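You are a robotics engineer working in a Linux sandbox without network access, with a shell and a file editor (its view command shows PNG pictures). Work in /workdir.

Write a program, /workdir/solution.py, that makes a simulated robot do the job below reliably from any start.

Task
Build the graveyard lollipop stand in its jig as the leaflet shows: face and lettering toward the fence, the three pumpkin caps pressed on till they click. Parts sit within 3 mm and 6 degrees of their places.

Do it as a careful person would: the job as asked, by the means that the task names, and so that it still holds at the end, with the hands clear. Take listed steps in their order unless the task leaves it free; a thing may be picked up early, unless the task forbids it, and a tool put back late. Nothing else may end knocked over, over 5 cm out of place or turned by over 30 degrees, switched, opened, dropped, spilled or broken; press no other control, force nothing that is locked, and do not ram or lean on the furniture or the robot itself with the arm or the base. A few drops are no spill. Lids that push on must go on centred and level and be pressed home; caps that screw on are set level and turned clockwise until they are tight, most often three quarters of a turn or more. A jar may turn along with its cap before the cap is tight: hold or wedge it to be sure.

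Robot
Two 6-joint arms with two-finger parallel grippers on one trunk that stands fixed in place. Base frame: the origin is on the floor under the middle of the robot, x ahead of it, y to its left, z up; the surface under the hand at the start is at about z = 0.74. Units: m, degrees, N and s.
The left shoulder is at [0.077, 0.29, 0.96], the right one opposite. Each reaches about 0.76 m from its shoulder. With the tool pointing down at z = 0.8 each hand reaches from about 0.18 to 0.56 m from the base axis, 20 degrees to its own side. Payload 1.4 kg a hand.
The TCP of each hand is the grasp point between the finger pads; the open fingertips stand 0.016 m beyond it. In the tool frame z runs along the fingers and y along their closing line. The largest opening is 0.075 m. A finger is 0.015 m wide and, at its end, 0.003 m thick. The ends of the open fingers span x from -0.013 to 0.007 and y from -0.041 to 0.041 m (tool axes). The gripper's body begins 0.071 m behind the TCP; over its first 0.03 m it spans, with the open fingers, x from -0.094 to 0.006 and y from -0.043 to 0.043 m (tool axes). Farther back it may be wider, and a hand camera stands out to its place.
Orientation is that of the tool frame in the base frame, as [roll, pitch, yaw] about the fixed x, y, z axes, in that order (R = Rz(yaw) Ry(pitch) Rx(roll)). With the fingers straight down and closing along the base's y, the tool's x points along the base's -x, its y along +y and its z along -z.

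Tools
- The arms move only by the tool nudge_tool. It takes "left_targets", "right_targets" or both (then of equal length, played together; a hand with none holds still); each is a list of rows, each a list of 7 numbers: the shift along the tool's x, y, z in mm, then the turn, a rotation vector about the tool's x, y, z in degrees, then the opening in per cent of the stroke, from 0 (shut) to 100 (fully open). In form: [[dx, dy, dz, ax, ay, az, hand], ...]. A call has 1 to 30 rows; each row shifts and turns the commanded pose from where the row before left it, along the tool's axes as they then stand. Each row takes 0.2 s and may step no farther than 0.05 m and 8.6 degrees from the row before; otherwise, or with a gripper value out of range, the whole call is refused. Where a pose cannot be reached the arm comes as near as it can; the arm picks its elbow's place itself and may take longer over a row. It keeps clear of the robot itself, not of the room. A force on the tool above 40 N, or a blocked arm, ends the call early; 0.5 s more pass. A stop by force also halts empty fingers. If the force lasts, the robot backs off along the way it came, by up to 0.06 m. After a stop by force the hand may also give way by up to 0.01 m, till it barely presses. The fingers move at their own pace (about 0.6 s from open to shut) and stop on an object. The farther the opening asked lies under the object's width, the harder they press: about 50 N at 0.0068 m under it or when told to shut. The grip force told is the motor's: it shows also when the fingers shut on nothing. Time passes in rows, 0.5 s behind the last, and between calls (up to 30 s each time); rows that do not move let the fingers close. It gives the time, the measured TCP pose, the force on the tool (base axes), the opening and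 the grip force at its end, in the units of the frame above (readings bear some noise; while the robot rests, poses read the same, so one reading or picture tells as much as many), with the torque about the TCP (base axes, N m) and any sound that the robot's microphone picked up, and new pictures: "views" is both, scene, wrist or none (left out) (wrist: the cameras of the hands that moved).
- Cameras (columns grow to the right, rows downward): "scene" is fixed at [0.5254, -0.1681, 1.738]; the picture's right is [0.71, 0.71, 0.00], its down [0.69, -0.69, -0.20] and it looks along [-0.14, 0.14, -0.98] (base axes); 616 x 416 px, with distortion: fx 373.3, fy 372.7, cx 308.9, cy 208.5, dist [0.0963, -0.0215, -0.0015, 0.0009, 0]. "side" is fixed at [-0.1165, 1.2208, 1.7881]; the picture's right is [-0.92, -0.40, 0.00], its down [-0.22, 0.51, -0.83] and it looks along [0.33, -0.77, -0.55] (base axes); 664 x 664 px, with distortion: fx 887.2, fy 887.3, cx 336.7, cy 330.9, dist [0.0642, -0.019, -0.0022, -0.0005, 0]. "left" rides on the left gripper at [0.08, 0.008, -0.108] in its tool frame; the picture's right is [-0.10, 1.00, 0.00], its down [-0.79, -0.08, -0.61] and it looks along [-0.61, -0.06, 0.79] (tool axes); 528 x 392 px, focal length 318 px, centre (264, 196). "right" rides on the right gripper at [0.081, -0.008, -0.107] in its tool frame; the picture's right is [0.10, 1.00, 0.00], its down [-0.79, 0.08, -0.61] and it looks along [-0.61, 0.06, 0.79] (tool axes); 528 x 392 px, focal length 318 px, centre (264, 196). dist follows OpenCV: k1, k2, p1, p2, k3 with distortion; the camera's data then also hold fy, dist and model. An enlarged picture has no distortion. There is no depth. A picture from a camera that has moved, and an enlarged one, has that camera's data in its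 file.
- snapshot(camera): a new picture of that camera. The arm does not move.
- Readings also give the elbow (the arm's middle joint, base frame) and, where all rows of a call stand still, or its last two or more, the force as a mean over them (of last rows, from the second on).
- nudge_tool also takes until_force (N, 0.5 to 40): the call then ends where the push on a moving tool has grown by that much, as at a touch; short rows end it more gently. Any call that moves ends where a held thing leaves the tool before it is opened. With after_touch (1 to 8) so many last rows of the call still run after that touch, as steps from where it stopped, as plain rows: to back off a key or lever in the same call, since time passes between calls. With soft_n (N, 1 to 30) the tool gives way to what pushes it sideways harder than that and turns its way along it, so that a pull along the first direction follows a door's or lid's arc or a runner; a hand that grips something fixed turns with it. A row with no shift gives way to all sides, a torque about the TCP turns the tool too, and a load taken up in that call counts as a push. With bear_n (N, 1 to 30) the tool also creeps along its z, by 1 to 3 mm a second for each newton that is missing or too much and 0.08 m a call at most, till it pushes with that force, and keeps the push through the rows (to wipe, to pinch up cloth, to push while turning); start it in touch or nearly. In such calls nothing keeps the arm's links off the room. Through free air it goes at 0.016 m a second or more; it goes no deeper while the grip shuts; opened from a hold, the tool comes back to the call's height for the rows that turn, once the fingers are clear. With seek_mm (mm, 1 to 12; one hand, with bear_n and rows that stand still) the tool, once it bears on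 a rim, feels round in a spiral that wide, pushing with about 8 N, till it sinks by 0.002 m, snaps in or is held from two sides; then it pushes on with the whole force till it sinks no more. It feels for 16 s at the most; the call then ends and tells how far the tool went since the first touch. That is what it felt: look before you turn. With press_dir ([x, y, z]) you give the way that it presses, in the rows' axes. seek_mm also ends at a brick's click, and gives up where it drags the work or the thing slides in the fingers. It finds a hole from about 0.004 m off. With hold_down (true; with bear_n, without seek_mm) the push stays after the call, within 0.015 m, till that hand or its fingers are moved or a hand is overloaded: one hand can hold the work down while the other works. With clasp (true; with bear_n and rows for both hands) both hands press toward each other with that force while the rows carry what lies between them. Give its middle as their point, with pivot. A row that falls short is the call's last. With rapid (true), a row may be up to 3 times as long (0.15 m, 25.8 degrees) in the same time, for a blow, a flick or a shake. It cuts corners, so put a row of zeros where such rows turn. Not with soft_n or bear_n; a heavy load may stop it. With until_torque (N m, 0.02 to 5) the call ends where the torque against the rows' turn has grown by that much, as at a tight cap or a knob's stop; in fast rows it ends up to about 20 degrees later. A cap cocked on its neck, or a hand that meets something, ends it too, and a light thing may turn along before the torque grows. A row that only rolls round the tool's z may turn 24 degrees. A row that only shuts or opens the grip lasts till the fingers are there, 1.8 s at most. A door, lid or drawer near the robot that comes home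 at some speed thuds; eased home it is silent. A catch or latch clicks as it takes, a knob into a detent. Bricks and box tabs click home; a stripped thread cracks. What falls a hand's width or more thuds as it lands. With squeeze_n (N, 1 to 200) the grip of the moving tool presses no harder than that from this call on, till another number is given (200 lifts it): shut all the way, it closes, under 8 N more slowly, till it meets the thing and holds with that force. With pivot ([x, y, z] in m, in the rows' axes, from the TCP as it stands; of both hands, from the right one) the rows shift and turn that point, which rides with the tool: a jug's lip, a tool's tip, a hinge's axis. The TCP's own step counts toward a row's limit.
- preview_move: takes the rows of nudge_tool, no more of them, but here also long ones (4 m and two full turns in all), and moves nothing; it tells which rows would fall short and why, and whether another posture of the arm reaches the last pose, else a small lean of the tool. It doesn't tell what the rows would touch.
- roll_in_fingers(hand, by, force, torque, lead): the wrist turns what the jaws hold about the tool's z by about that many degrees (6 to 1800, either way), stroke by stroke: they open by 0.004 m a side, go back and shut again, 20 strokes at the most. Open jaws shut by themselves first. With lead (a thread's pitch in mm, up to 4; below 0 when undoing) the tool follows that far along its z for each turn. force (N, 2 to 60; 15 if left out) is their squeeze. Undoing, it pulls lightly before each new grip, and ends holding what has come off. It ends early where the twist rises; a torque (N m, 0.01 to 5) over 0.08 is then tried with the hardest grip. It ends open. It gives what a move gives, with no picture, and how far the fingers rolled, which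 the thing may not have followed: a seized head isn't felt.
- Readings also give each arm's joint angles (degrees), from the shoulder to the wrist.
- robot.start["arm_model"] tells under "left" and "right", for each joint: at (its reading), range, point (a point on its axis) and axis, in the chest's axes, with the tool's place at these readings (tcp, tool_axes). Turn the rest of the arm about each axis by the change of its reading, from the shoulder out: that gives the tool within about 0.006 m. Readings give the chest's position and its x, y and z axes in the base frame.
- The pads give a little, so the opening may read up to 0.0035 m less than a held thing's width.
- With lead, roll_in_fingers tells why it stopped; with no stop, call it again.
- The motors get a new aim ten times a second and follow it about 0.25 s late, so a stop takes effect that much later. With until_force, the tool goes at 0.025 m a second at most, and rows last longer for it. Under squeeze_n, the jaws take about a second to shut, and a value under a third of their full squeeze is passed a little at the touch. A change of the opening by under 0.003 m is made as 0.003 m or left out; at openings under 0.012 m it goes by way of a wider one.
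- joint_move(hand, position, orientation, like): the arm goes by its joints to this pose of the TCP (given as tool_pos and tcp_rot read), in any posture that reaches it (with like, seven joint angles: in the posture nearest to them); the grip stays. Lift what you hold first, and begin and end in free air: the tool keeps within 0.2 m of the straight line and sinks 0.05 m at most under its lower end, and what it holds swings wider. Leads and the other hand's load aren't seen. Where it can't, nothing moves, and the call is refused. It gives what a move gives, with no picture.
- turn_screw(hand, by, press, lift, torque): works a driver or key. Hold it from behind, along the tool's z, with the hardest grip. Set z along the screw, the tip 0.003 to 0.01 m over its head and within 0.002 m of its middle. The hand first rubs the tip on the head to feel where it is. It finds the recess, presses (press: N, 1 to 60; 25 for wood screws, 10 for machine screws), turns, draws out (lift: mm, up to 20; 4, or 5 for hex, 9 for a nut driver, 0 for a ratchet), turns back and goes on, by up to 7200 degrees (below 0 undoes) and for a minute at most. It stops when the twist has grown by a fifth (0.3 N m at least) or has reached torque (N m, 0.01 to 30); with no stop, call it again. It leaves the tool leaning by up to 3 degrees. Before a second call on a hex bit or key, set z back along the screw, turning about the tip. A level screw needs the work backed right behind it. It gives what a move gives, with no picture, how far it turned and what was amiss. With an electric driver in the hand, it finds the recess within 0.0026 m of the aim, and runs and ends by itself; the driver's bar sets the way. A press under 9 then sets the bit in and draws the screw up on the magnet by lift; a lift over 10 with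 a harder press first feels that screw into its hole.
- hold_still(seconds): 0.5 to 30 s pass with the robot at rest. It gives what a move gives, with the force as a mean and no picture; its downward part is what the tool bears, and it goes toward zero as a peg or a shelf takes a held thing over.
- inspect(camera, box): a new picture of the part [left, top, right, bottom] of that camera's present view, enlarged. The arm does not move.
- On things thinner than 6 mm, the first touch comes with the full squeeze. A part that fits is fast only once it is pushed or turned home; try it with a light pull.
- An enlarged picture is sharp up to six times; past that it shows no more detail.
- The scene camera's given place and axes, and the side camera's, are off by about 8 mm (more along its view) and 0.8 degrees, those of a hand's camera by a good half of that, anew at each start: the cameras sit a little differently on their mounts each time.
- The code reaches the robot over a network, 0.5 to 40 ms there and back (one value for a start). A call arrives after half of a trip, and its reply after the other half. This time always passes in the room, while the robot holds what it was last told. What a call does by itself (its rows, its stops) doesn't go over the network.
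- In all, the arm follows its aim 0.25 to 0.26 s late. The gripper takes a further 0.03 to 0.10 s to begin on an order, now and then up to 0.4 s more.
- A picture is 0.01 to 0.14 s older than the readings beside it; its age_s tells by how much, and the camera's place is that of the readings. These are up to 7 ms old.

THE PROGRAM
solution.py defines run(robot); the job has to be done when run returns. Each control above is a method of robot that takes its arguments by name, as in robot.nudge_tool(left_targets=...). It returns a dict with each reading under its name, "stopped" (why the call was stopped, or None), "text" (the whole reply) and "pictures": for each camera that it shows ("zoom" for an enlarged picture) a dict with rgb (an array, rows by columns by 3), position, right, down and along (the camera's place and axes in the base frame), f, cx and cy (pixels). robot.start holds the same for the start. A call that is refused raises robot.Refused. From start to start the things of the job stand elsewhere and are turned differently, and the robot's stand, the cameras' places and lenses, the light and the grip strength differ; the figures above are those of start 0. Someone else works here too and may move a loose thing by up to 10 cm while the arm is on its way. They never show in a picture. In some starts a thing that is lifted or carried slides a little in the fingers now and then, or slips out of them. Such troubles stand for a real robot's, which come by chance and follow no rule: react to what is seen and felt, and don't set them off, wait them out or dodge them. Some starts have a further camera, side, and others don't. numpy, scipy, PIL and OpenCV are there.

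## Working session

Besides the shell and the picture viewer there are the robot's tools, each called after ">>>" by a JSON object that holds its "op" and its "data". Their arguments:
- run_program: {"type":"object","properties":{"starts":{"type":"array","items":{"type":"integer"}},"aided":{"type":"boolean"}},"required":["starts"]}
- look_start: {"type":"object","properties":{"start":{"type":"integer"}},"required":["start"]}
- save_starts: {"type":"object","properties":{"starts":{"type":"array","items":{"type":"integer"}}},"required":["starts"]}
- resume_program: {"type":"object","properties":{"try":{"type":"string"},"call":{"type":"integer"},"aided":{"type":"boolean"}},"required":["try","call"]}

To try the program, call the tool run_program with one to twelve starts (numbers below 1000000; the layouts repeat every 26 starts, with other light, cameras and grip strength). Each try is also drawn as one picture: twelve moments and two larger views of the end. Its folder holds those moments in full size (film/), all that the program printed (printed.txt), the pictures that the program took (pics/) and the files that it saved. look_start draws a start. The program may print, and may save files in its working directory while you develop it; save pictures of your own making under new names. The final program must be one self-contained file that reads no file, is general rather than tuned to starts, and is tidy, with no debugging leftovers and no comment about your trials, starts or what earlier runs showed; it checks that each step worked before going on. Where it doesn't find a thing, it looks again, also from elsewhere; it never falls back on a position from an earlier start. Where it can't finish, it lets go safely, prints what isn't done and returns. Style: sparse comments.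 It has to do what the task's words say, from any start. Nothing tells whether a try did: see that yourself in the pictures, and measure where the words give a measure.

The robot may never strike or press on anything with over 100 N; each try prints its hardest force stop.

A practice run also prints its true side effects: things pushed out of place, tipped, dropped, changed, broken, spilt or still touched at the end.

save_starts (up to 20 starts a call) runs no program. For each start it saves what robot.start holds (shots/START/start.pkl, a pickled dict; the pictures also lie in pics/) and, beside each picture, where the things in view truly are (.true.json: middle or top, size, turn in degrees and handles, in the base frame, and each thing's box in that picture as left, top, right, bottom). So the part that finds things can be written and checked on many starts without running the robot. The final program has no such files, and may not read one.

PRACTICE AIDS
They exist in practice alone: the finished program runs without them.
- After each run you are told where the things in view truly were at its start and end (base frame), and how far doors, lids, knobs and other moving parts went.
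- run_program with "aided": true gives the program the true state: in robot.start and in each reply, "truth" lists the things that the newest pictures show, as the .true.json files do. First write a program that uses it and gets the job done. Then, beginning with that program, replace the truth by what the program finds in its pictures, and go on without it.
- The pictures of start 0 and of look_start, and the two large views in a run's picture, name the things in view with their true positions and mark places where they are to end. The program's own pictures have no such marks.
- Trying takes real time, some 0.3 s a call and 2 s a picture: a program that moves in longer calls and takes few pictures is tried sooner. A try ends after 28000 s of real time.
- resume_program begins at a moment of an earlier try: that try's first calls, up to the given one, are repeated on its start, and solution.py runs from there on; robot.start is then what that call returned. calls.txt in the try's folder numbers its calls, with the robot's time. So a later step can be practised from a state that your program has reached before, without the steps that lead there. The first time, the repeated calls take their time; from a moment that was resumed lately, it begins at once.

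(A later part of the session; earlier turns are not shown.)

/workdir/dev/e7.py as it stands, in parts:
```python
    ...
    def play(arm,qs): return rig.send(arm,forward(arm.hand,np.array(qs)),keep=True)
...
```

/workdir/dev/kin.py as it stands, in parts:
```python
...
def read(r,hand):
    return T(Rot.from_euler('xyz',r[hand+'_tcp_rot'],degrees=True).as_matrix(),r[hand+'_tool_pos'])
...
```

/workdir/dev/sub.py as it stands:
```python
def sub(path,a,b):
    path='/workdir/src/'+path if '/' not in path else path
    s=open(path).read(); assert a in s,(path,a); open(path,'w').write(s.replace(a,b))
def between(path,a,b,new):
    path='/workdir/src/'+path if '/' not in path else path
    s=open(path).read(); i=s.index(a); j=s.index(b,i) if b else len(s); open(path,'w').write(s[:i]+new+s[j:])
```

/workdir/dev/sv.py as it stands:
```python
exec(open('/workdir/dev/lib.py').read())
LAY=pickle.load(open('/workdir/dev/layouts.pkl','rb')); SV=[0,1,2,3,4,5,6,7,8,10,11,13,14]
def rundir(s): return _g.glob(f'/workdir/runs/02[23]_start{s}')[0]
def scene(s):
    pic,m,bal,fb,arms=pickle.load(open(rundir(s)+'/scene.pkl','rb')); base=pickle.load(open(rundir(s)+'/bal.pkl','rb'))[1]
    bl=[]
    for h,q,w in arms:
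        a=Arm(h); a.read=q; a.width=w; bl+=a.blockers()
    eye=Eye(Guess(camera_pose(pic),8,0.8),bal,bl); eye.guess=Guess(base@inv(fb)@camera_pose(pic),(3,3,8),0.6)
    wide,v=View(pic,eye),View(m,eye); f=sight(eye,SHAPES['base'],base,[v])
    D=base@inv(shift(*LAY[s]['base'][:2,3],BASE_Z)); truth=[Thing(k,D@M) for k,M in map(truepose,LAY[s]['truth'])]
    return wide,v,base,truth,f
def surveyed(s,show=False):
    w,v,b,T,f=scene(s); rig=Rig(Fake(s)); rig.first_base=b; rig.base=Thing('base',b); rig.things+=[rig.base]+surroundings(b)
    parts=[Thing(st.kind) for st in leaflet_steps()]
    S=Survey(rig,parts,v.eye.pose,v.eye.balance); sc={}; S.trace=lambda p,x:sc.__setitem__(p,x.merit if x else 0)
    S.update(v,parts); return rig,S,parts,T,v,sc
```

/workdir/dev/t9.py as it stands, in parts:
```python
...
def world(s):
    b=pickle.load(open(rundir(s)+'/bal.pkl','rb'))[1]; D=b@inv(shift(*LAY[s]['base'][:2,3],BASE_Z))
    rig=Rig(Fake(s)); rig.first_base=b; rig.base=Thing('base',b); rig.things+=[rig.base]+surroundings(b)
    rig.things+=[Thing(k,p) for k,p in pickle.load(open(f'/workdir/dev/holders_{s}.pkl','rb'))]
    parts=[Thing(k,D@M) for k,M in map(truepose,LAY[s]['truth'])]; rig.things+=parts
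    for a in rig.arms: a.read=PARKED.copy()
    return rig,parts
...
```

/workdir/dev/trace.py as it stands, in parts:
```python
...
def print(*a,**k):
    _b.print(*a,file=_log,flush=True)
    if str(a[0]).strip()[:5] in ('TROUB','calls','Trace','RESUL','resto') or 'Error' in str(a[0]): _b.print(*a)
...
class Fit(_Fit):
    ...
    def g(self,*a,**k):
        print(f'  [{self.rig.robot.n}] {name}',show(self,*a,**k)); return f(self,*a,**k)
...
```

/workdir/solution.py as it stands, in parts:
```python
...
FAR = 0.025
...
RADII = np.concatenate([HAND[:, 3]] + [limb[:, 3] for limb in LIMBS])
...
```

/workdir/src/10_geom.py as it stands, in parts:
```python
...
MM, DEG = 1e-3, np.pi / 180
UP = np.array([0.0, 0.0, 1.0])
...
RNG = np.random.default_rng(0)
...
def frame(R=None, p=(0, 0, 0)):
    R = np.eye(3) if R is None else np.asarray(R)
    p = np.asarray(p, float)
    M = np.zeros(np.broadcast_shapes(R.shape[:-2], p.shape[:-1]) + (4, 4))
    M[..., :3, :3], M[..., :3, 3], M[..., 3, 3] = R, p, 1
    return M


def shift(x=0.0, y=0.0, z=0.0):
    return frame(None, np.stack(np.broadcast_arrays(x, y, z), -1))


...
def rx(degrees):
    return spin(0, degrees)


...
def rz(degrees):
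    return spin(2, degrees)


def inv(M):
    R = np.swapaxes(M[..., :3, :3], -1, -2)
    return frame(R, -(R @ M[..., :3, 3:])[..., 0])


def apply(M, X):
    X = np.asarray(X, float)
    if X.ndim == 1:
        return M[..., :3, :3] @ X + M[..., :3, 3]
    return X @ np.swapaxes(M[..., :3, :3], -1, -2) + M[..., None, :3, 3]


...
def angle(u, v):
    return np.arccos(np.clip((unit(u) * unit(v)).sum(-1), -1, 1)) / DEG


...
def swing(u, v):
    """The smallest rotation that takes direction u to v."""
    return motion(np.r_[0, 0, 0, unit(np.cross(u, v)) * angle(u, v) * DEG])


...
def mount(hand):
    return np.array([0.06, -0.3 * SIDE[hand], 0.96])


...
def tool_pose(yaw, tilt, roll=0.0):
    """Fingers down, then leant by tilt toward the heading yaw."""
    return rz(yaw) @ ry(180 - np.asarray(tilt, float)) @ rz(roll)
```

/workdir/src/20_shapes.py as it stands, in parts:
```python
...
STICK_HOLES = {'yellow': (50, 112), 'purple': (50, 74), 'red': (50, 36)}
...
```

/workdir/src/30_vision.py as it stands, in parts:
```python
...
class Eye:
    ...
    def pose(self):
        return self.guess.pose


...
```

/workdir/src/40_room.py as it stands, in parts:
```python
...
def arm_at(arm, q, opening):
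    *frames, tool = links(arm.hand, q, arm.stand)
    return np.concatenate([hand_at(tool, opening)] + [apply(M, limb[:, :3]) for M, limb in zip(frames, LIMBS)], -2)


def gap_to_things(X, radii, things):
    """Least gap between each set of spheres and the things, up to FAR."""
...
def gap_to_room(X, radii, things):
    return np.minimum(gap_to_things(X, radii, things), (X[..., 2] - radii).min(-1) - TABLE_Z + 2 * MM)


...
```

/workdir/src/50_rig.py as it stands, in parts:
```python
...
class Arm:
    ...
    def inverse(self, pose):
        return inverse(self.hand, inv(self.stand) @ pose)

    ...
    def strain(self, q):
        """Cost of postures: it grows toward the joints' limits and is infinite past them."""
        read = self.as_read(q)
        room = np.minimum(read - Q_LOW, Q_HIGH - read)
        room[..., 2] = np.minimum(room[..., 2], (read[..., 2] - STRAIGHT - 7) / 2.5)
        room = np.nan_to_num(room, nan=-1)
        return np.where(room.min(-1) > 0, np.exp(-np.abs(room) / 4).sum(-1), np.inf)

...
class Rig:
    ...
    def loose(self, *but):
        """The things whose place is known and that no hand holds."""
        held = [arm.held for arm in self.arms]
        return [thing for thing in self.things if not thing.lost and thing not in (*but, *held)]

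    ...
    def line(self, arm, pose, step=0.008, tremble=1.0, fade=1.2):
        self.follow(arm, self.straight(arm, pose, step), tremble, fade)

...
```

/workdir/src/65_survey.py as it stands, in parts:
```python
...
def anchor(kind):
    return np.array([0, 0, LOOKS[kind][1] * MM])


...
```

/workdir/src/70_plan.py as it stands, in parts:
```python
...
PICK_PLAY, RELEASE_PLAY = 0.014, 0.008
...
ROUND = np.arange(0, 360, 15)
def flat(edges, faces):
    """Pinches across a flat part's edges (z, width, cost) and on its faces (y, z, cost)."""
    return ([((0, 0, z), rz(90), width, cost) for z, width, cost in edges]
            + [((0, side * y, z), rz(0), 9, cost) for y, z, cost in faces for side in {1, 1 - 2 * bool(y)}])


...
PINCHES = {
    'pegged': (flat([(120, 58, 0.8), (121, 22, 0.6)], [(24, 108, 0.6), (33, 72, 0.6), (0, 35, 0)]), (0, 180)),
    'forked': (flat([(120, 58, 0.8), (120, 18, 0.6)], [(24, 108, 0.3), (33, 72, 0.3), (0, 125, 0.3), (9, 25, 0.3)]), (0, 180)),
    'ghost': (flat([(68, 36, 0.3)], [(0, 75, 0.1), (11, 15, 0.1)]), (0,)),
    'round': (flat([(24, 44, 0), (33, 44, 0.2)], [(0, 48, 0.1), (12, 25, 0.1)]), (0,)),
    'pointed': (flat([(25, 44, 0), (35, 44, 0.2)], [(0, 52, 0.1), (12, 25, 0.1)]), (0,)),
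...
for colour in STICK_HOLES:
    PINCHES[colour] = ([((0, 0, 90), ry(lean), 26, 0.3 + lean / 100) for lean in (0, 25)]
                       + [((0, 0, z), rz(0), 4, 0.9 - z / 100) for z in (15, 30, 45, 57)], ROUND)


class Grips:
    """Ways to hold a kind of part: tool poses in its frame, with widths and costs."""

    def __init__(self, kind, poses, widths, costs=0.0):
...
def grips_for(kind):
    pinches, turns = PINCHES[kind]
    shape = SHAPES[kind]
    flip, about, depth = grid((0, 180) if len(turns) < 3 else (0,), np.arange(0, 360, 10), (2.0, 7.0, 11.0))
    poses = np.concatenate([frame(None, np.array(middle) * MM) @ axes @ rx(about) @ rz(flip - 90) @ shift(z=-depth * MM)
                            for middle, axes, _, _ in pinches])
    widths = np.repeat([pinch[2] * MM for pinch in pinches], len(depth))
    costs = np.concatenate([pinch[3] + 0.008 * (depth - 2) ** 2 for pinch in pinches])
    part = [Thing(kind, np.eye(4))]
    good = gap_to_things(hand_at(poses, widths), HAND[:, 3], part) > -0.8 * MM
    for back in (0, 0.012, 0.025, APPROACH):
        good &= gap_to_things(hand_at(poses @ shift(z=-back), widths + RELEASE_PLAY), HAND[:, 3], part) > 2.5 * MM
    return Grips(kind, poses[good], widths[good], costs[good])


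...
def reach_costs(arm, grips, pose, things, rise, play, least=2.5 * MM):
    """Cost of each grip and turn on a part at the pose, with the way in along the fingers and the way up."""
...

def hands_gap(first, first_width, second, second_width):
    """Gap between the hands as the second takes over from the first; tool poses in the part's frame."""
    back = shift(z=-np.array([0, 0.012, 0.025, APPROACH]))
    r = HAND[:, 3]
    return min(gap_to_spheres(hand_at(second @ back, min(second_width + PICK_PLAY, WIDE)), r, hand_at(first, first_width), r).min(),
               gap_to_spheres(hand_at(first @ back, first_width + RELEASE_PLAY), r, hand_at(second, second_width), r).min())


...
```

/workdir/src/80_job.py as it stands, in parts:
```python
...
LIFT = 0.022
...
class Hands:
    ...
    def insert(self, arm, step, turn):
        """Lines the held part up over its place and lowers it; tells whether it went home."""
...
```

```bash
cd /workdir && python3 - <<'EOF'
import sys; sys.path.insert(0,'dev')
from sub import *
f='src/70_plan.py'
sub(f,"""    'pegged': (flat([(120, 58, 0.8), (121, 22, 0.6)],""","""    'pegged': (flat([(120, 58, 0.8), (121, 22, 0.6), (28, 27, 0.2)],""")
sub(f,"""    'forked': (flat([(120, 58, 0.8), (120, 18, 0.6)],""","""    'forked': (flat([(120, 58, 0.8), (120, 18, 0.6), (73, 25, 0.6)],""")
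sub(f,"""    'ghost': (flat([(68, 36, 0.3)], [(0, 75, 0.1), (11, 15, 0.1)]), (0,)),
""","""    'ghost': (flat([(67, 36, 0.2), (71, 36, 0.3), (15, 43, 0.3)], [(0, 75, 0.1), (11, 15, 0.1)])
              + [((0, 0, 71), rx(-skew) @ rz(90 - skew), 37, 0.3 + skew / 40) for skew in (4, 8, 12)], (0,)),
""")
sub(f,"""26, 0.3 + lean / 100) for lean in (0, 25)]""","""26, 0.3 + lean / 100) for lean in (0, 25, 50)]""")
sub(f,"""                       + [((0, 0, z), rz(0), 4, 0.9 - z / 100) for z in (15, 30, 45, 57)], ROUND)
""","""                       + [((0, 0, z), rz(0), 4, 0.9 - z / 100) for z in (15, 30, 45, 57)], ROUND)

# Round parts may also be pinched askew: stretch of the axis, width, and whether the part then swings into line.
STRETCHES = {'post': [(5, 18, 15, True), (28, 37, 8, True)], 'cap': [(8, 11, 24, True)],
             **{colour: [(6, 66, 4, True), (89.5, 89.5, 26, False)] for colour in STICK_HOLES}}
""")
sub(f,"np.arange(0, 360, 10), (2.0, 7.0, 11.0))","np.arange(0, 360, 10), (2.0, 7.0, 11.0, 13.0))")
sub(f,"0.008 * (depth - 2) ** 2 for","0.008 * (depth - 2) ** 2 + 0.6 * (depth > 12) for")
sub(f,"""def hands_gap(""",'''def stretched_grip(rig, part):
    """The best of all pinches, however skew or tight, on a round part that is hard to get at.

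    Returns the arm, the tool's pose in the part's frame, the width, the play to come with, and the
    part's pose in the shut fingers; None if there is no such pinch.
    """
    things, best = rig.loose(part), (8.0,)
    for arm, (first, last, width, swings) in itertools.product(rig.arms, STRETCHES.get(part.kind, ())):
        toward = part.pose[:3, 3] - mount(arm.hand)
        bearing = np.arctan2(toward[1], toward[0]) / DEG
        # Yaw, tilt, roll; then in mm the spot on the axis, where it lies between the pads, and the play.
        low = np.array([bearing - 60, 0, -130, first, -2, -3, 4, 6])
        high = np.array([bearing + 60, 80, 130, last, 3.5, 3, 13.5, 36])
        x = RNG.uniform(low, high, (20000, 8))
        for spread in (0.08, 0.06, 0.04, 0.03, 0.02, 0.01, 0.01, 0):
            tools = tool_pose(*x[:, :3].T)
            tools[:, :3, 3] = apply(part.pose, x[:, 3:4] * MM * UP)
            tools = tools @ shift(*-x[:, 4:7].T * MM)
            skew = np.abs(90 - angle(tools[:, :3, 1], part.pose[:3, 2]))
            q = arm.inverse(np.array([tools, tools @ shift(z=-0.012), tools @ shift(z=-0.035), shift(z=0.03) @ tools]))
            cost = (arm.strain(q).max(0) + swings * (skew / 25) ** 2 + np.exp((x[:, 6] - 13) / 2) + np.exp(x[:, 4] - 4))
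            keep = np.flatnonzero(cost < 7)[:2000]
            X = arm_at(arm, q[:, keep], (width + x[keep, 7]) * MM)
            room = np.min([gap_to_room(each, RADII, things) for each in X], 0, initial=FAR)
            own = np.min([gap_to_things(each, RADII, [part]) for each in X[:3]], 0, initial=FAR)
            cost = cost[keep] + 2 * np.exp(np.minimum(1.3 - room / (1.5 * MM), 9)) + 2 * np.exp(np.minimum(1.7 - own / (1.2 * MM), 9))
            order = np.argsort(cost)[:25]
            if not len(order):
                break
            k = keep[order[0]]
            if cost[order[0]] < best[0]:
                axis = (inv(tools[k]) @ part.pose)[:3, 2]
                turned = swing(axis, axis * (1, 1 - swings, 1)) @ frame((inv(tools[k]) @ part.pose)[:3, :3])
                held = shift(x[k, 4] * MM, 0, x[k, 6] * MM) @ turned @ shift(z=-x[k, 3] * MM)
                best = cost[order[0]], arm, inv(part.pose) @ tools[k], width * MM, x[k, 7] * MM, held
                stretched_grip.info = cost[order[0]], x[k], skew[k], room[order[0]] * 1000, own[order[0]] * 1000, q[0, k]
            x = np.repeat(x[keep[order]], 20, 0)
            x = np.clip(x + RNG.normal(0, spread, x.shape) * (high - low), low, high)
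    return best[1:] or None


def hands_gap(''')
EOF
cat > dev/t15.py <<'EOF'
exec(open('/workdir/dev/t9.py').read().split("if __name__")[0])
for s in SV:
    rig,parts=world(s)
    for p in parts:
        if p.kind not in ('post','yellow','purple','red'): continue
        at=apply(inv(rig.base.pose)@p.pose,anchor(p.kind))
        if at[0]<0.03: continue
        things=rig.loose(p); pl=grips_for(p.kind)
        c=min((reach_costs(a,pl,p.pose,things,LIFT,PICK_PLAY)+pl.costs[:,None]).min() for a in rig.arms)
        if c>2.5:
            t0=time.time(); g=stretched_grip(rig,p)
            print(s,p.kind,f'regular {c:.1f}',g and g[0].hand,round(time.time()-t0),*[np.round(v,1) for v in stretched_grip.info] if g else '',flush=True)
EOF
python3 dev/t15.py
```

```text
0 purple regular 3.9 right 11 0.4 [59.4 45.8 -0.  89.5  0.3  2.8  9.2 36. ] 50.7 6.4 6.9 [ 16.2  71.1  50.9  21.1  60.6 -33.3]
2 yellow regular 3.9 left 10 0.4 [-8.4 43.2 -0.3 89.5  0.8 -2.6  9.9 36. ] 61.5 7.1 7.1 [ 25.2  71.5  50.   16.6 101.5  12.8]
4 post regular inf left 7 2.2 [-48.7  67.2  34.4  36.5   0.9   0.5   9.1  35. ] 31.4 7.3 8.4 [ 20.4  85.6  31.1  -1.1  64.1 -46.2]
4 purple regular inf left 4 4.1 [-2.  59.  60.  53.8  3.2 -2.7 13.4 12. ] 0.3 2.4 3.2 [ 16.4  86.2  34.9   0.8 102.3 -52.5]
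5 purple regular inf left 5 0.4 [-1.5 44.6 -0.4 89.5  1.6  2.4  8.6 34.6] 57.8 6.8 9.9 [ 7.7 75.5 43.  17.1 94.4  4.8]
6 post regular 2.6 left 4 1.2 [-4.5 19.   0.   8.3  1.7  0.7 12.2 36. ] 1.3 4.3 17.2 [ 5.6 64.6 55.9 40.6 90.3  1. ]
6 yellow regular 2.7 left 8 0.3 [-28.1  43.9  -0.1  89.5   0.7  -0.8   8.8  28.4] 38.5 6.3 10.3 [ 12.4  66.7  60.5  10.   79.2 -11.3]
7 yellow regular 3.2 left 12 0.3 [-2.2 44.5  0.  89.5  1.   0.4  8.6 26.2] 27.4 6.4 11.6 [ 20.5  64.9  64.5   7.7 102.7  13.3]
7 purple regular 2.5 left 9 0.3 [ 5.1 43.8  0.  89.5  0.7 -1.8  8.7 27.5] 20.2 6.3 11.5 [ 16.3  56.   82.1   0.1 104.6  15.8]
8 purple regular inf None 9
8 red regular inf left 4 0.5 [-24.3  44.7   0.6  89.5   1.7   1.7   9.3  28.2] 56.3 7.1 6.3 [  9.6  75.4  42.9  17.9  79.7 -11.2]
13 purple regular inf right 7 2.4 [ 4.4 47.8 50.8 52.2  2.2 -0.1 12.4  9.1] 3.0 4.0 4.2 [ 21.1  86.   25.4  21.9 102.3  62.1]
```

```bash
cd /workdir && grep -n "stretched_grip" src/*.py | head && cat > dev/t16.py <<'EOF'
exec(open('/workdir/dev/t9.py').read().split("if __name__")[0])
src=open('/workdir/src/70_plan.py').read().replace("(8.0,)","(800.0,)"); exec(src)
rig,parts=world(8); P={p.kind:p for p in parts}; p=P['purple']
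print(rig.base.pose[:2,3], apply(p.pose,[[0,0,0],[0,0,.09]]), apply(inv(rig.base.pose)@p.pose,[[0,0,0],[0,0,.09]]))
for rm in (0,1):
    if rm: rig.things.remove(P['red'])
    for k in range(2):
        g=stretched_grip(rig,p); print(rm,g and g[0].hand,*[np.round(v,1) for v in stretched_grip.info] if g else '',flush=True)
EOF
python3 dev/t16.py
```

```text
src/70_plan.py:97:def stretched_grip(rig, part):
src/70_plan.py:132:                stretched_grip.info = cost[order[0]], x[k], skew[k], room[order[0]] * 1000, own[order[0]] * 1000, q[0, k]
[ 0.599 -0.03 ] [[ 0.698 -0.044  0.742]
 [ 0.726  0.041  0.753]] [[ 0.099 -0.015 -0.026]
 [ 0.128  0.07  -0.015]]
0 left 6.3 [-52.3  50.2  65.2  57.4   2.5  -0.2  13.4   6. ] 6.4 1.7 2.4 [ 21.6  89.6  21.4  23.2  66.9 -86. ]
0 left 6.6 [-53.3  51.   64.5  58.3   3.3  -1.7  13.5   9.2] 6.7 1.5 2.6 [ 21.3  89.   22.7  22.   65.7 -86. ]
1 left 6.6 [ -3.2  51.  -46.8  89.5   3.3  -0.   13.5   7.1] 27.7 1.4 2.9 [ 21.7  88.7  21.2  20.7 104.3  58.8]
1 left 6.7 [-52.5  50.9  64.9  60.    2.5  -2.   13.5  10.5] 6.8 1.5 2.2 [ 21.2  89.   22.6  22.   66.2 -85.9]
```

```bash
cd /workdir && cat dev/harness.py dev/trace.py dev/show.sh dev/sub.py build.sh dev/aid.py; ls runs/019_start*/ | head -20; grep -n -i "cap\|snap\|push" runs/019_start*/printed.txt | tail -25 | cut -c1-170; grep -h -o "width[^,]*" runs/021_start0/trace.txt | sort | uniq -c | head
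```

```text
import pickle as _pk, time as _tm, traceback as _tb
class Logged:
    def __init__(s,robot):
        s._r=robot; s.start=robot.start; s.Refused=robot.Refused; s.n=0; s.f=open('log.pkl','wb'); s.t0=_tm.time(); s.wait=0; s.put('start',{},robot.start)
    def put(s,name,kw,r):
        r=dict(r)
        if r.get('pictures'): r['pictures']={k:dict(p,rgb=cv2.imencode('.jpg',p['rgb'],[cv2.IMWRITE_JPEG_QUALITY,97])[1]) for k,p in r['pictures'].items()}
        _pk.dump((name,kw,r),s.f); s.f.flush()
    def __getattr__(s,name):
        def call(**kw):
            t=_tm.time(); r=getattr(s._r,name)(**kw); s.wait+=_tm.time()-t; s.n+=1; s.put(name,kw,r); s.last=r; return r
        return call
class _P(_pk.Pickler):
    def persistent_id(s,o):
        if isinstance(o,Logged): return ('robot',)
        if isinstance(o,Shape):
            for k,v in SHAPES.items():
                if v is o: return ('shape',k)
        if isinstance(o,type) and globals().get(o.__name__) is o: return ('class',o.__name__)
class _U(_pk.Unpickler):
    def persistent_load(s,p): return s.robot if p[0]=='robot' else SHAPES[p[1]] if p[0]=='shape' else globals()[p[1]]
def checkpoint(job,tag):
    with open(f'state_{tag}.pkl','wb') as f: _P(f).dump((job.rig.robot.n,job))
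    print(f'  checkpoint {tag} call {job.rig.robot.n}')
def restore(robot,run,tag):
    import glob
    u=_U(open(glob.glob(f'/workdir/runs/{run}*/state_{tag}.pkl')[0],'rb')); u.robot=robot; n,job=u.load()
    if robot is not None:
        robot.n=n; was=[a.reading for a in job.rig.arms]; job.rig.note(robot.start); print('restored',[round(norm((a.reading-w)[:3,3])*1000,2) for a,w in zip(job.rig.arms,was)])
    return job
_run=run
def run(robot):
    np.set_printoptions(precision=3,suppress=True,linewidth=200)
    L=Logged(robot)
    try: _run(L)
    except Exception: print(_tb.format_exc()[-1200:])
    print('calls',L.n,'real',round(_tm.time()-L.t0),'in calls',round(L.wait))
import builtins as _b
_log=open('trace.txt','w')
def print(*a,**k):
    _b.print(*a,file=_log,flush=True)
    if str(a[0]).strip()[:5] in ('TROUB','calls','Trace','RESUL','resto') or 'Error' in str(a[0]): _b.print(*a)
import pickle as _pk, time as _tm
def mmdeg(M): return twist(M)*np.repeat([1000,57.3],3)
_Fit=Fit; _nfit=[0]; _R=[None]
def overlay(view,shape,pose,blockers):
    im=np.ascontiguousarray((255*(view.raw[:,:,::-1]/255)**0.7).astype(np.uint8))
    o=Outline(shape,pose,view,blockers,200)
    for uv,k in zip(o.uv,o.kind): cv2.circle(im,(int((uv[0]-.5)*16),int((uv[1]-.5)*16)),10,[(255,255,0),(255,0,255),(0,255,255)][k],-1,cv2.LINE_AA,4)
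    return cv2.resize(im,(528,392))
class Fit(_Fit):
    def __init__(s,shape,guess,views,blockers=(),start=None):
        _Fit.__init__(s,shape,guess,views,blockers,start); _nfit[0]+=1
        kind=[k for k,v in SHAPES.items() if v is shape]+['?']
        if kind[0]!='base' or s.support<0.7:
            print(f'      fit {_nfit[0]} {kind[0]} sup {s.support:.2f} n {s.points} z {s.z.round(1)} sd {s.guess.spread(s.pose[:3,3])*1000:.2f}')
            if s.support>0.45 and kind[0]!='base':
              with open('edges.pkl','ab') as f:
                for v in views:
                    pose=v.eye.pose@inv(s.eyes[v.eye])@s.pose; o=Outline(shape,pose,v,blockers,300)
                    if len(o) and v.f>600:
                        off,st=o.match(12); L=inv(pose)@v.eye.pose; ray=np.c_[(o.uv+off[:,None]*o.normal-v.centre)/v.f,np.ones(len(o))]@L[:3,:3].T
                        inn=sample(v.logs,(o.uv+(off-5*np.where(o.kind==MARK,-1,1))[:,None]*o.normal)[None])[0]
                        _pk.dump((kind[0],_nfit[0],o.X,o.kind,o.material,L[:3,3],unit(ray),st,inn,s.guess.spread(s.pose[:3,3])),f)
            I=[overlay(v,shape,v.eye.pose@inv(s.eyes[v.eye])@s.pose,blockers) for v in views[-6:]]
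            I+=[I[0]*0]*(len(I)%2)
            cv2.imwrite(f'fit_{_nfit[0]:03d}_{kind[0]}.jpg',np.hstack([np.vstack(I[k:k+2]) for k in range(0,len(I),2)]))
def _trace(self,tag,a,pose,goal):
    arm=next((x for x in self.rig.arms if x.held),self.rig.arms[0])
    print(f'    {tag}',np.round(np.array(a)*(1 if tag=='push' else 1000),1),mmdeg(inv(goal)@pose).round(1) if tag!='push' else (arm.pose[:3,3]*1000).round(1),'F',arm.force,'w',round(arm.width*1000,1),'CLICK' if self.rig.clicked else '')
Hands.trace=_trace
def _wrap(cls,name,show):
    f=getattr(cls,name)
    def g(self,*a,**k):
        print(f'  [{self.rig.robot.n}] {name}',show(self,*a,**k)); return f(self,*a,**k)
    setattr(cls,name,g)
def _desc(pose,g): return f"tilt {angle((pose@g)[:3,2],-UP):.0f} at {(apply(g,[0,0,0.007])*1000).round()}"
_wrap(Hands,'pick',lambda s,arm,part,g,w,l:f'{arm.hand} {part.kind} w{w*1000:.0f} '+_desc(part.pose,g))
_wrap(Hands,'hand_over',lambda s,arm,g,w,p:f'from {arm.hand} to w{w*1000:.0f} '+_desc(np.eye(4),g)+f' gap {hands_gap(inv(arm.grip),arm.span,g,w)*1000:.1f}')
_wrap(Hands,'insert',lambda s,arm,st,t:f'{arm.hand} '+_desc(st.goal(s.rig.base.pose),inv(arm.grip)))
_wrap(Hands,'let_go',lambda s,arm,o:f'{arm.hand} w {arm.width*1000:.1f} F {arm.force}')
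def show_round(job,arm,tag):
    rig=job.rig; o=rig.other(arm); part=arm.held; out=[]; rays=[]
    X=apply(part.pose,SKINS[part.kind][::4]); rig.set_opening(o,WIDE)
    for el in (10,15,25):
        rig.move(o,job.vantage(o,X,(0.17,0.24),rays,[part],el)); v=job.views_of(o,job.surround(part,pad=0.006),5)
        rays.append(v[0].eye.pose[:3,3]-X.mean(0)); out+=[(x.picture,x.eye.pose,x.eye.balance) for x in v[-1:]]
    _pk.dump((part.kind,part.pose,arm.pose,arm.width,out),open(f'show_{tag}.pkl','wb'))
#!/bin/bash
# show.sh run [from] [to] [exclude regex]
cut -c1-170 /workdir/runs/$1*/trace.txt | grep -vE "${4:-fit .* base}" | sed 's/  */ /g; s/\[ /[/g; s/ \]/]/g' | sed -n "${2:-1},${3:-200}p"
def sub(path,a,b):
    path='/workdir/src/'+path if '/' not in path else path
    s=open(path).read(); assert a in s,(path,a); open(path,'w').write(s.replace(a,b))
def between(path,a,b,new):
    path='/workdir/src/'+path if '/' not in path else path
    s=open(path).read(); i=s.index(a); j=s.index(b,i) if b else len(s); open(path,'w').write(s[:i]+new+s[j:])
#!/bin/bash
# build.sh [dev files...]: concatenates the sources (and dev files) into solution.py
cd /workdir; cat src/[0-9]*.py "$@" > solution.py; python3 -m py_compile solution.py && wc -l solution.py
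import pickle as _pk, os as _os, time as _tm
KIND={'pegged tree half':'pegged','forked tree half':'forked','round gravestone':'round','cross gravestone':'cross','pointed gravestone':'pointed','plywood ghost':'ghost','fence post':'post','fence rail':'rail','pumpkin cap':'cap','yellow ball lollipop':'yellow','purple ball lollipop':'purple','red ball lollipop':'red'}
def truepose(t):
    k=KIND[t['name']]; R=rz(t['yaw']+90) if t['tilt']==0 else rz(t['yaw'])@rx(t['tilt'])
    return k,frame(None,t['centre'])@R@frame(None,-SHAPES[k].middle)
def aided_rig(robot,start,calrun):
    rig=Rig(robot); Y=_pk.load(open('/workdir/dev/layouts.pkl','rb'))[start]
    _,fb,S=_pk.load(open(f'/workdir/runs/{calrun}/cal.pkl','rb')); rig.first_base=shift(z=BASE_Z-fb[2,3])@fb; rig.base=Thing('base',rig.first_base)
    rig.sightings=[(rig.arms[h=='right'],r,b,w) for h,r,b,w in S]; rig.adjust(); rig.adjust(); base=rig.base.pose
    for a,b in zip(rig.arms,([0.873,1.054,1.045],[0.765,0.907,0.836])): a.balance=np.array(b)
    rig.things+=[rig.base]+surroundings(base)
    D=base@inv(shift(*Y["base"][:2,3],BASE_Z))
    parts=[Thing(k,D@M) for k,M in map(truepose,Y['truth'])]; rig.things+=parts; P={p.kind:p for p in parts}
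    rig.things.append(fixture(P['pegged'].pose,(-172,104),(-72,72),(-20,0)))
    caps=[p for p in parts if p.kind=='cap']; rig.things.append(fixture(caps[1].pose,(-92,92),(-132,20),(-20,0)))
    for y in (-75,75): rig.things.append(fixture(P['rail'].pose,(-19,19),(y-5,y+5),(-12,0)))
    rig.things.append(Thing('leaflet',base@shift(0.185,0.05,-0.028)@ry(28),LEAFLET))
    return rig,parts
calls.txt
film
film.png
fit_001_post.jpg
fit_002_post.jpg
fit_005_post.jpg
fit_008_post.jpg
fit_011_post.jpg
fit_012_post.jpg
fit_013_post.jpg
fit_016_post.jpg
fit_019_post.jpg
fit_022_post.jpg
fit_025_post.jpg
fit_028_post.jpg
fit_031_post.jpg
fit_032_post.jpg
fit_033_post.jpg
fit_036_post.jpg
fit_039_post.jpg
148:    push 18 [ 445.1 -129.7  810.5] F [ 0.2  0.1 15.7] w 23.0 
149:    push 25 [ 443.2 -127.8  805.8] F [ 0.8 -0.2 22.1] w 23.0 
150:    push 31 [ 441.8 -125.3  797.5] F [ 0.1 -0.1 27.2] w 23.0 
152:      fit 121 cap sup 0.48 n 549 z [-0.8 -0.4 -2.1 -0.8 -0.2  0.4] sd 0.34
153:      fit 122 cap sup 0.49 n 551 z [-0.3 -0.4 -0.7 -0.6 -0.1  0.3] sd 0.35
154:      fit 123 cap sup 0.48 n 557 z [-0.1 -0.4 -0.3 -0.7 -0.  -0.3] sd 0.34
161:    push 10 [ 448.8 -130.1  811.6] F [ 0.  -1.   9.4] w 23.0 
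162:    push 18 [ 446.9 -128.7  808.5] F [-0.5 -0.3 17.8] w 23.0 
163:    push 25 [ 444.5 -127.3  805. ] F [-0.9 -0.7 23.1] w 23.0 
164:    push 31 [ 442.7 -125.3  797.6] F [-0.5  0.4 28.2] w 23.0 
167:      fit 127 cap sup 0.54 n 578 z [ 0.2 -0.6  0.1 -0.1 -0.1  0.1] sd 0.31
168:      fit 128 cap sup 0.55 n 576 z [ 0.1 -0.7  0.  -0.1 -0.   0.1] sd 0.32
169:      fit 129 cap sup 0.53 n 576 z [ 0.  -0.7  0.  -0.  -0.  -0.1] sd 0.32
176:    push 10 [ 448.3 -130.1  811.5] F [ 0.   0.3 10. ] w 23.0 
177:    push 18 [ 445.4 -128.8  808.9] F [ 1.4 -0.2 15.9] w 23.0 
178:    push 25 [ 443.  -127.2  804.9] F [ 0.2  0.2 22.3] w 23.0 
179:    push 31 [ 440.2 -125.5  797.4] F [-0.4  1.  26.2] w 23.0 
182:      fit 133 cap sup 0.51 n 602 z [ 0.6 -1.4  0.6  0.2  0.4  0.1] sd 0.36
183:      fit 134 cap sup 0.51 n 600 z [ 0.2 -1.4  0.2  0.1  0.2  0.1] sd 0.36
184:      fit 135 cap sup 0.49 n 565 z [ 0.1 -1.5  0.1  0.1  0.1  0.2] sd 0.40
188:    push 10 [ 449.2 -129.6  811.5] F [ 1.6 -0.2 10.1] w 23.0 
189:    push 18 [ 447.3 -128.   808.4] F [-1.3  1.3 16.5] w 23.0 
190:    push 25 [ 445.6 -126.6  804.3] F [-0.6  0.  23.2] w 23.0 
191:    push 31 [ 443.8 -125.3  796.6] F [-0.2 -0.3 26.7] w 23.0 
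192:TROUBLE the cap does not go in
```

```bash
cd /workdir && sed -n 128,160p runs/019_start*/printed.txt | cut -c1-170; grep -E "let_go|pick|hand_over|insert|RESULT|pushed" runs/021_start0/trace.txt | cut -c1-150
```

```text
      fit 103 cap sup 0.62 n 469 z [ 1.8  0.4  0.3  0.2 -0.  -0.5] sd 0.37
      fit 104 cap sup 0.61 n 472 z [ 0.6  0.4  0.1  0.1 -0.  -0.5] sd 0.37
      fit 105 cap sup 0.60 n 469 z [ 0.3  0.4  0.   0.   0.  -0.4] sd 0.37
    hover [ 1.7 -2.  25.7] [ 1.7 -2.  25.7  0.4 -0.9  0.8] F [-0.6  0.9  0. ] w 23.2 
      fit 108 post sup 0.92 n 322 z [ 0.7 -0.2 -0.1 -0.  -0.1 -0. ] sd 0.42
      fit 109 cap sup 0.54 n 576 z [ 0.4  0.5  0.1 -0.   0.3 -0.3] sd 0.36
      fit 110 cap sup 0.55 n 575 z [ 0.2  0.3 -0.  -0.  -1.  -0.3] sd 0.36
      fit 111 cap sup 0.59 n 582 z [ 0.1  0.2 -0.  -0.3 -0.4 -0.5] sd 0.36
    hover [ 0.1  2.9 15.5] [ 0.1  2.9 15.5  9.4 -0.8  3.2] F [0.2 0.4 0. ] w 23.2 
      fit 114 post sup 0.93 n 294 z [-0.1  0.1  0.1  0.1  0.2 -0.1] sd 0.42
      fit 115 cap sup 0.54 n 564 z [ 0.1 -0.3  0.   0.3  0.  -0.2] sd 0.36
      fit 116 cap sup 0.53 n 565 z [ 0.  -0.3  0.   0.2  0.  -0.2] sd 0.37
      fit 117 cap sup 0.57 n 575 z [-0.  -0.3  0.1 -0.2  0.5 -0.2] sd 0.35
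    hover [ 0.5  0.4 16.2] [ 0.5  0.4 16.2 -0.3 -0.1  0.3] F [-0.1  0.9 -0.6] w 23.2 
    lower 7.2 [ 0.3  0.8  6.1  0.1 -0.2 -0. ] F [ 0.1 -0.5  0.1] w 23.2 
    lower -2.0 [-0.9  3.1  2.9  0.9  0.  -0.2] F [-0.5  0.8  0.7] w 23.2 
    circle 2.9 [ 0.8  0.8  3.   0.2 -0.3 -0.2] F [-1.4  0.4  0.4] w 23.2 
    lower -2.0 [ 0.1  2.5  3.2  0.5 -0.1 -0.2] F [-1.5  0.7  0.1] w 23.2 
    circle 3.2 [ 1.3  1.2  3.2  0.1 -0.3 -0.2] F [ 1.4 -2.   0.9] w 23.2 
    push 10 [ 447.2 -130.5  814.6] F [-1.7 -0.4  7.4] w 23.0 
    push 18 [ 445.1 -129.7  810.5] F [ 0.2  0.1 15.7] w 23.0 
    push 25 [ 443.2 -127.8  805.8] F [ 0.8 -0.2 22.1] w 23.0 
    push 31 [ 441.8 -125.3  797.5] F [ 0.1 -0.1 27.2] w 23.0 
      fit 120 post sup 0.33 n 286 z [ 0.9 -0.7 -0.   1.2  2.1 -0.1] sd 0.61
      fit 121 cap sup 0.48 n 549 z [-0.8 -0.4 -2.1 -0.8 -0.2  0.4] sd 0.34
      fit 122 cap sup 0.49 n 551 z [-0.3 -0.4 -0.7 -0.6 -0.1  0.3] sd 0.35
      fit 123 cap sup 0.48 n 557 z [-0.1 -0.4 -0.3 -0.7 -0.  -0.3] sd 0.34
    hover [ 0.4 -0.6 18. ] [ 0.4 -0.6 18.   0.8  2.3  0.1] F [-1.8  1.7 -0.7] w 23.0 
    lower 9.0 [-1.7  2.5 17.1  0.6  1.  -0.2] F [-0.8  1.8  2.1] w 23.0 
    circle 17.1 [-1.1  0.3 10.8 -0.2  0.2 -0.4] F [ 0.8 -1.  -0.7] w 23.0 
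    lower 1.8 [ 0.3  0.8  2.5  0.   0.  -0.2] F [ 1.1 -0.8  1.8] w 23.0 
    lower -2.0 [0.8 0.7 2.1 0.3 0.  0.1] F [-0.2  1.   1.9] w 23.0 
    circle 2.1 [ 0.9  0.6  2.  -0.2  0.  -0.2] F [-1.1  1.   0.7] w 23.0 
  [2] pick right pegged w9 tilt 20 at [  0.  26. 103.]
  [20] insert right tilt 20 at [  0.  26. 104.]
    pushed 0 [-1.1  0.4  0.3  0.1  0.1 -0. ] F [-0.3 -0.4  0. ] w 8.6 
  [42] let_go right w 8.6 F [-0.3 -0.4  0. ]
  RESULT [0.478 0.132] [ 0.1    0.179  0.404 -0.078 -0.101 -0.035]
  [51] pick right forked w58 tilt 60 at [  4.  -0. 118.]
  [70] insert right tilt 60 at [  4.  -0. 117.]
    pushed 0 [ 1.9  0.4  1.1  0.2 -0.3 -0.3] F [ 2.3 -0.7 -0.1] w 58.3 
  [104] let_go right w 58.3 F [ 2.3 -0.7 -0.1]
  RESULT [0.819 1.271] [-0.46  -0.705  0.489 -0.048  0.453 -1.187]
  [114] pick left yellow w4 tilt 15 at [-1.  4. 58.]
  [128] hand_over from left to w26 tilt 70 at [-5.  1. 88.] gap 13.5
  [148] let_go left w 2.9 F [-0.5  0.1 -0.7]
  [151] insert right tilt 70 at [-4.  1. 88.]
    pushed 0 [-1.8  0.1 -0.7  0.   0.5  0.3] F [-0.3 -0.4 -0.1] w 25.1 
  [174] let_go right w 25.1 F [-0.3 -0.4 -0.1]
  RESULT [4.976 4.937] [   0.87     1.036   -1.605    4.782   -5.319 -164.41 ]
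  [183] pick right red w26 tilt 13 at [ 0.  0. 90.]
  [202] insert right tilt 70 at [-0. -0. 90.]
    pushed 0 [ 0.9 -0.4 -0.7  0.1 -0.2 -0.3] F [-0.6 -0.8  0.5] w 24.1 
  [223] let_go right w 24.1 F [-0.6 -0.8  0.5]
  RESULT [3.462 3.324] [-0.238  0.339 -1.8    1.579  3.335 89.676]
  [232] pick right round w44 tilt 40 at [ 3. -0. 20.]
  [249] insert right tilt 40 at [ 4. -0. 20.]
    pushed 0 [ 0.   0.3  0.3 -0.1 -0.1  0.2] F [-0.1  0.1  0. ] w 42.6 
  [292] let_go right w 42.6 F [-0.1  0.1  0. ]
  RESULT [0.214 0.351] [-0.236  0.04  -0.091  0.074  0.108  0.325]
  [302] pick right pointed w9 tilt 10 at [ 0.  1. 47.]
  [320] insert right tilt 10 at [-0.  1. 47.]
    pushed 0 [ 0.3  0.3  1.1  0.2 -0.1 -0.1] F [ 0.5 -0.1 -0.4] w 8.2 
  [341] let_go right w 8.2 F [ 0.5 -0.1 -0.4]
  RESULT [0.484 0.767] [ 0.041  0.103  0.453  0.6   -0.118  0.464]
  [350] pick right cross w44 tilt 30 at [ 2. -0. 45.]
  [367] insert right tilt 30 at [ 2. -0. 45.]
    pushed 0 [-0.3  0.2  2.4  0.1  0.1 -0.1] F [-1.  -0.4 -0.4] w 42.8 
  [390] let_go right w 42.8 F [-1.  -0.4 -0.4]
  RESULT [0.765 0.459] [ 0.057  0.207  0.745  0.069 -0.162  0.423]
  [400] pick right post w15 tilt 10 at [ 0.  0. 17.]
  [419] insert right tilt 10 at [ 0.  0. 17.]
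```

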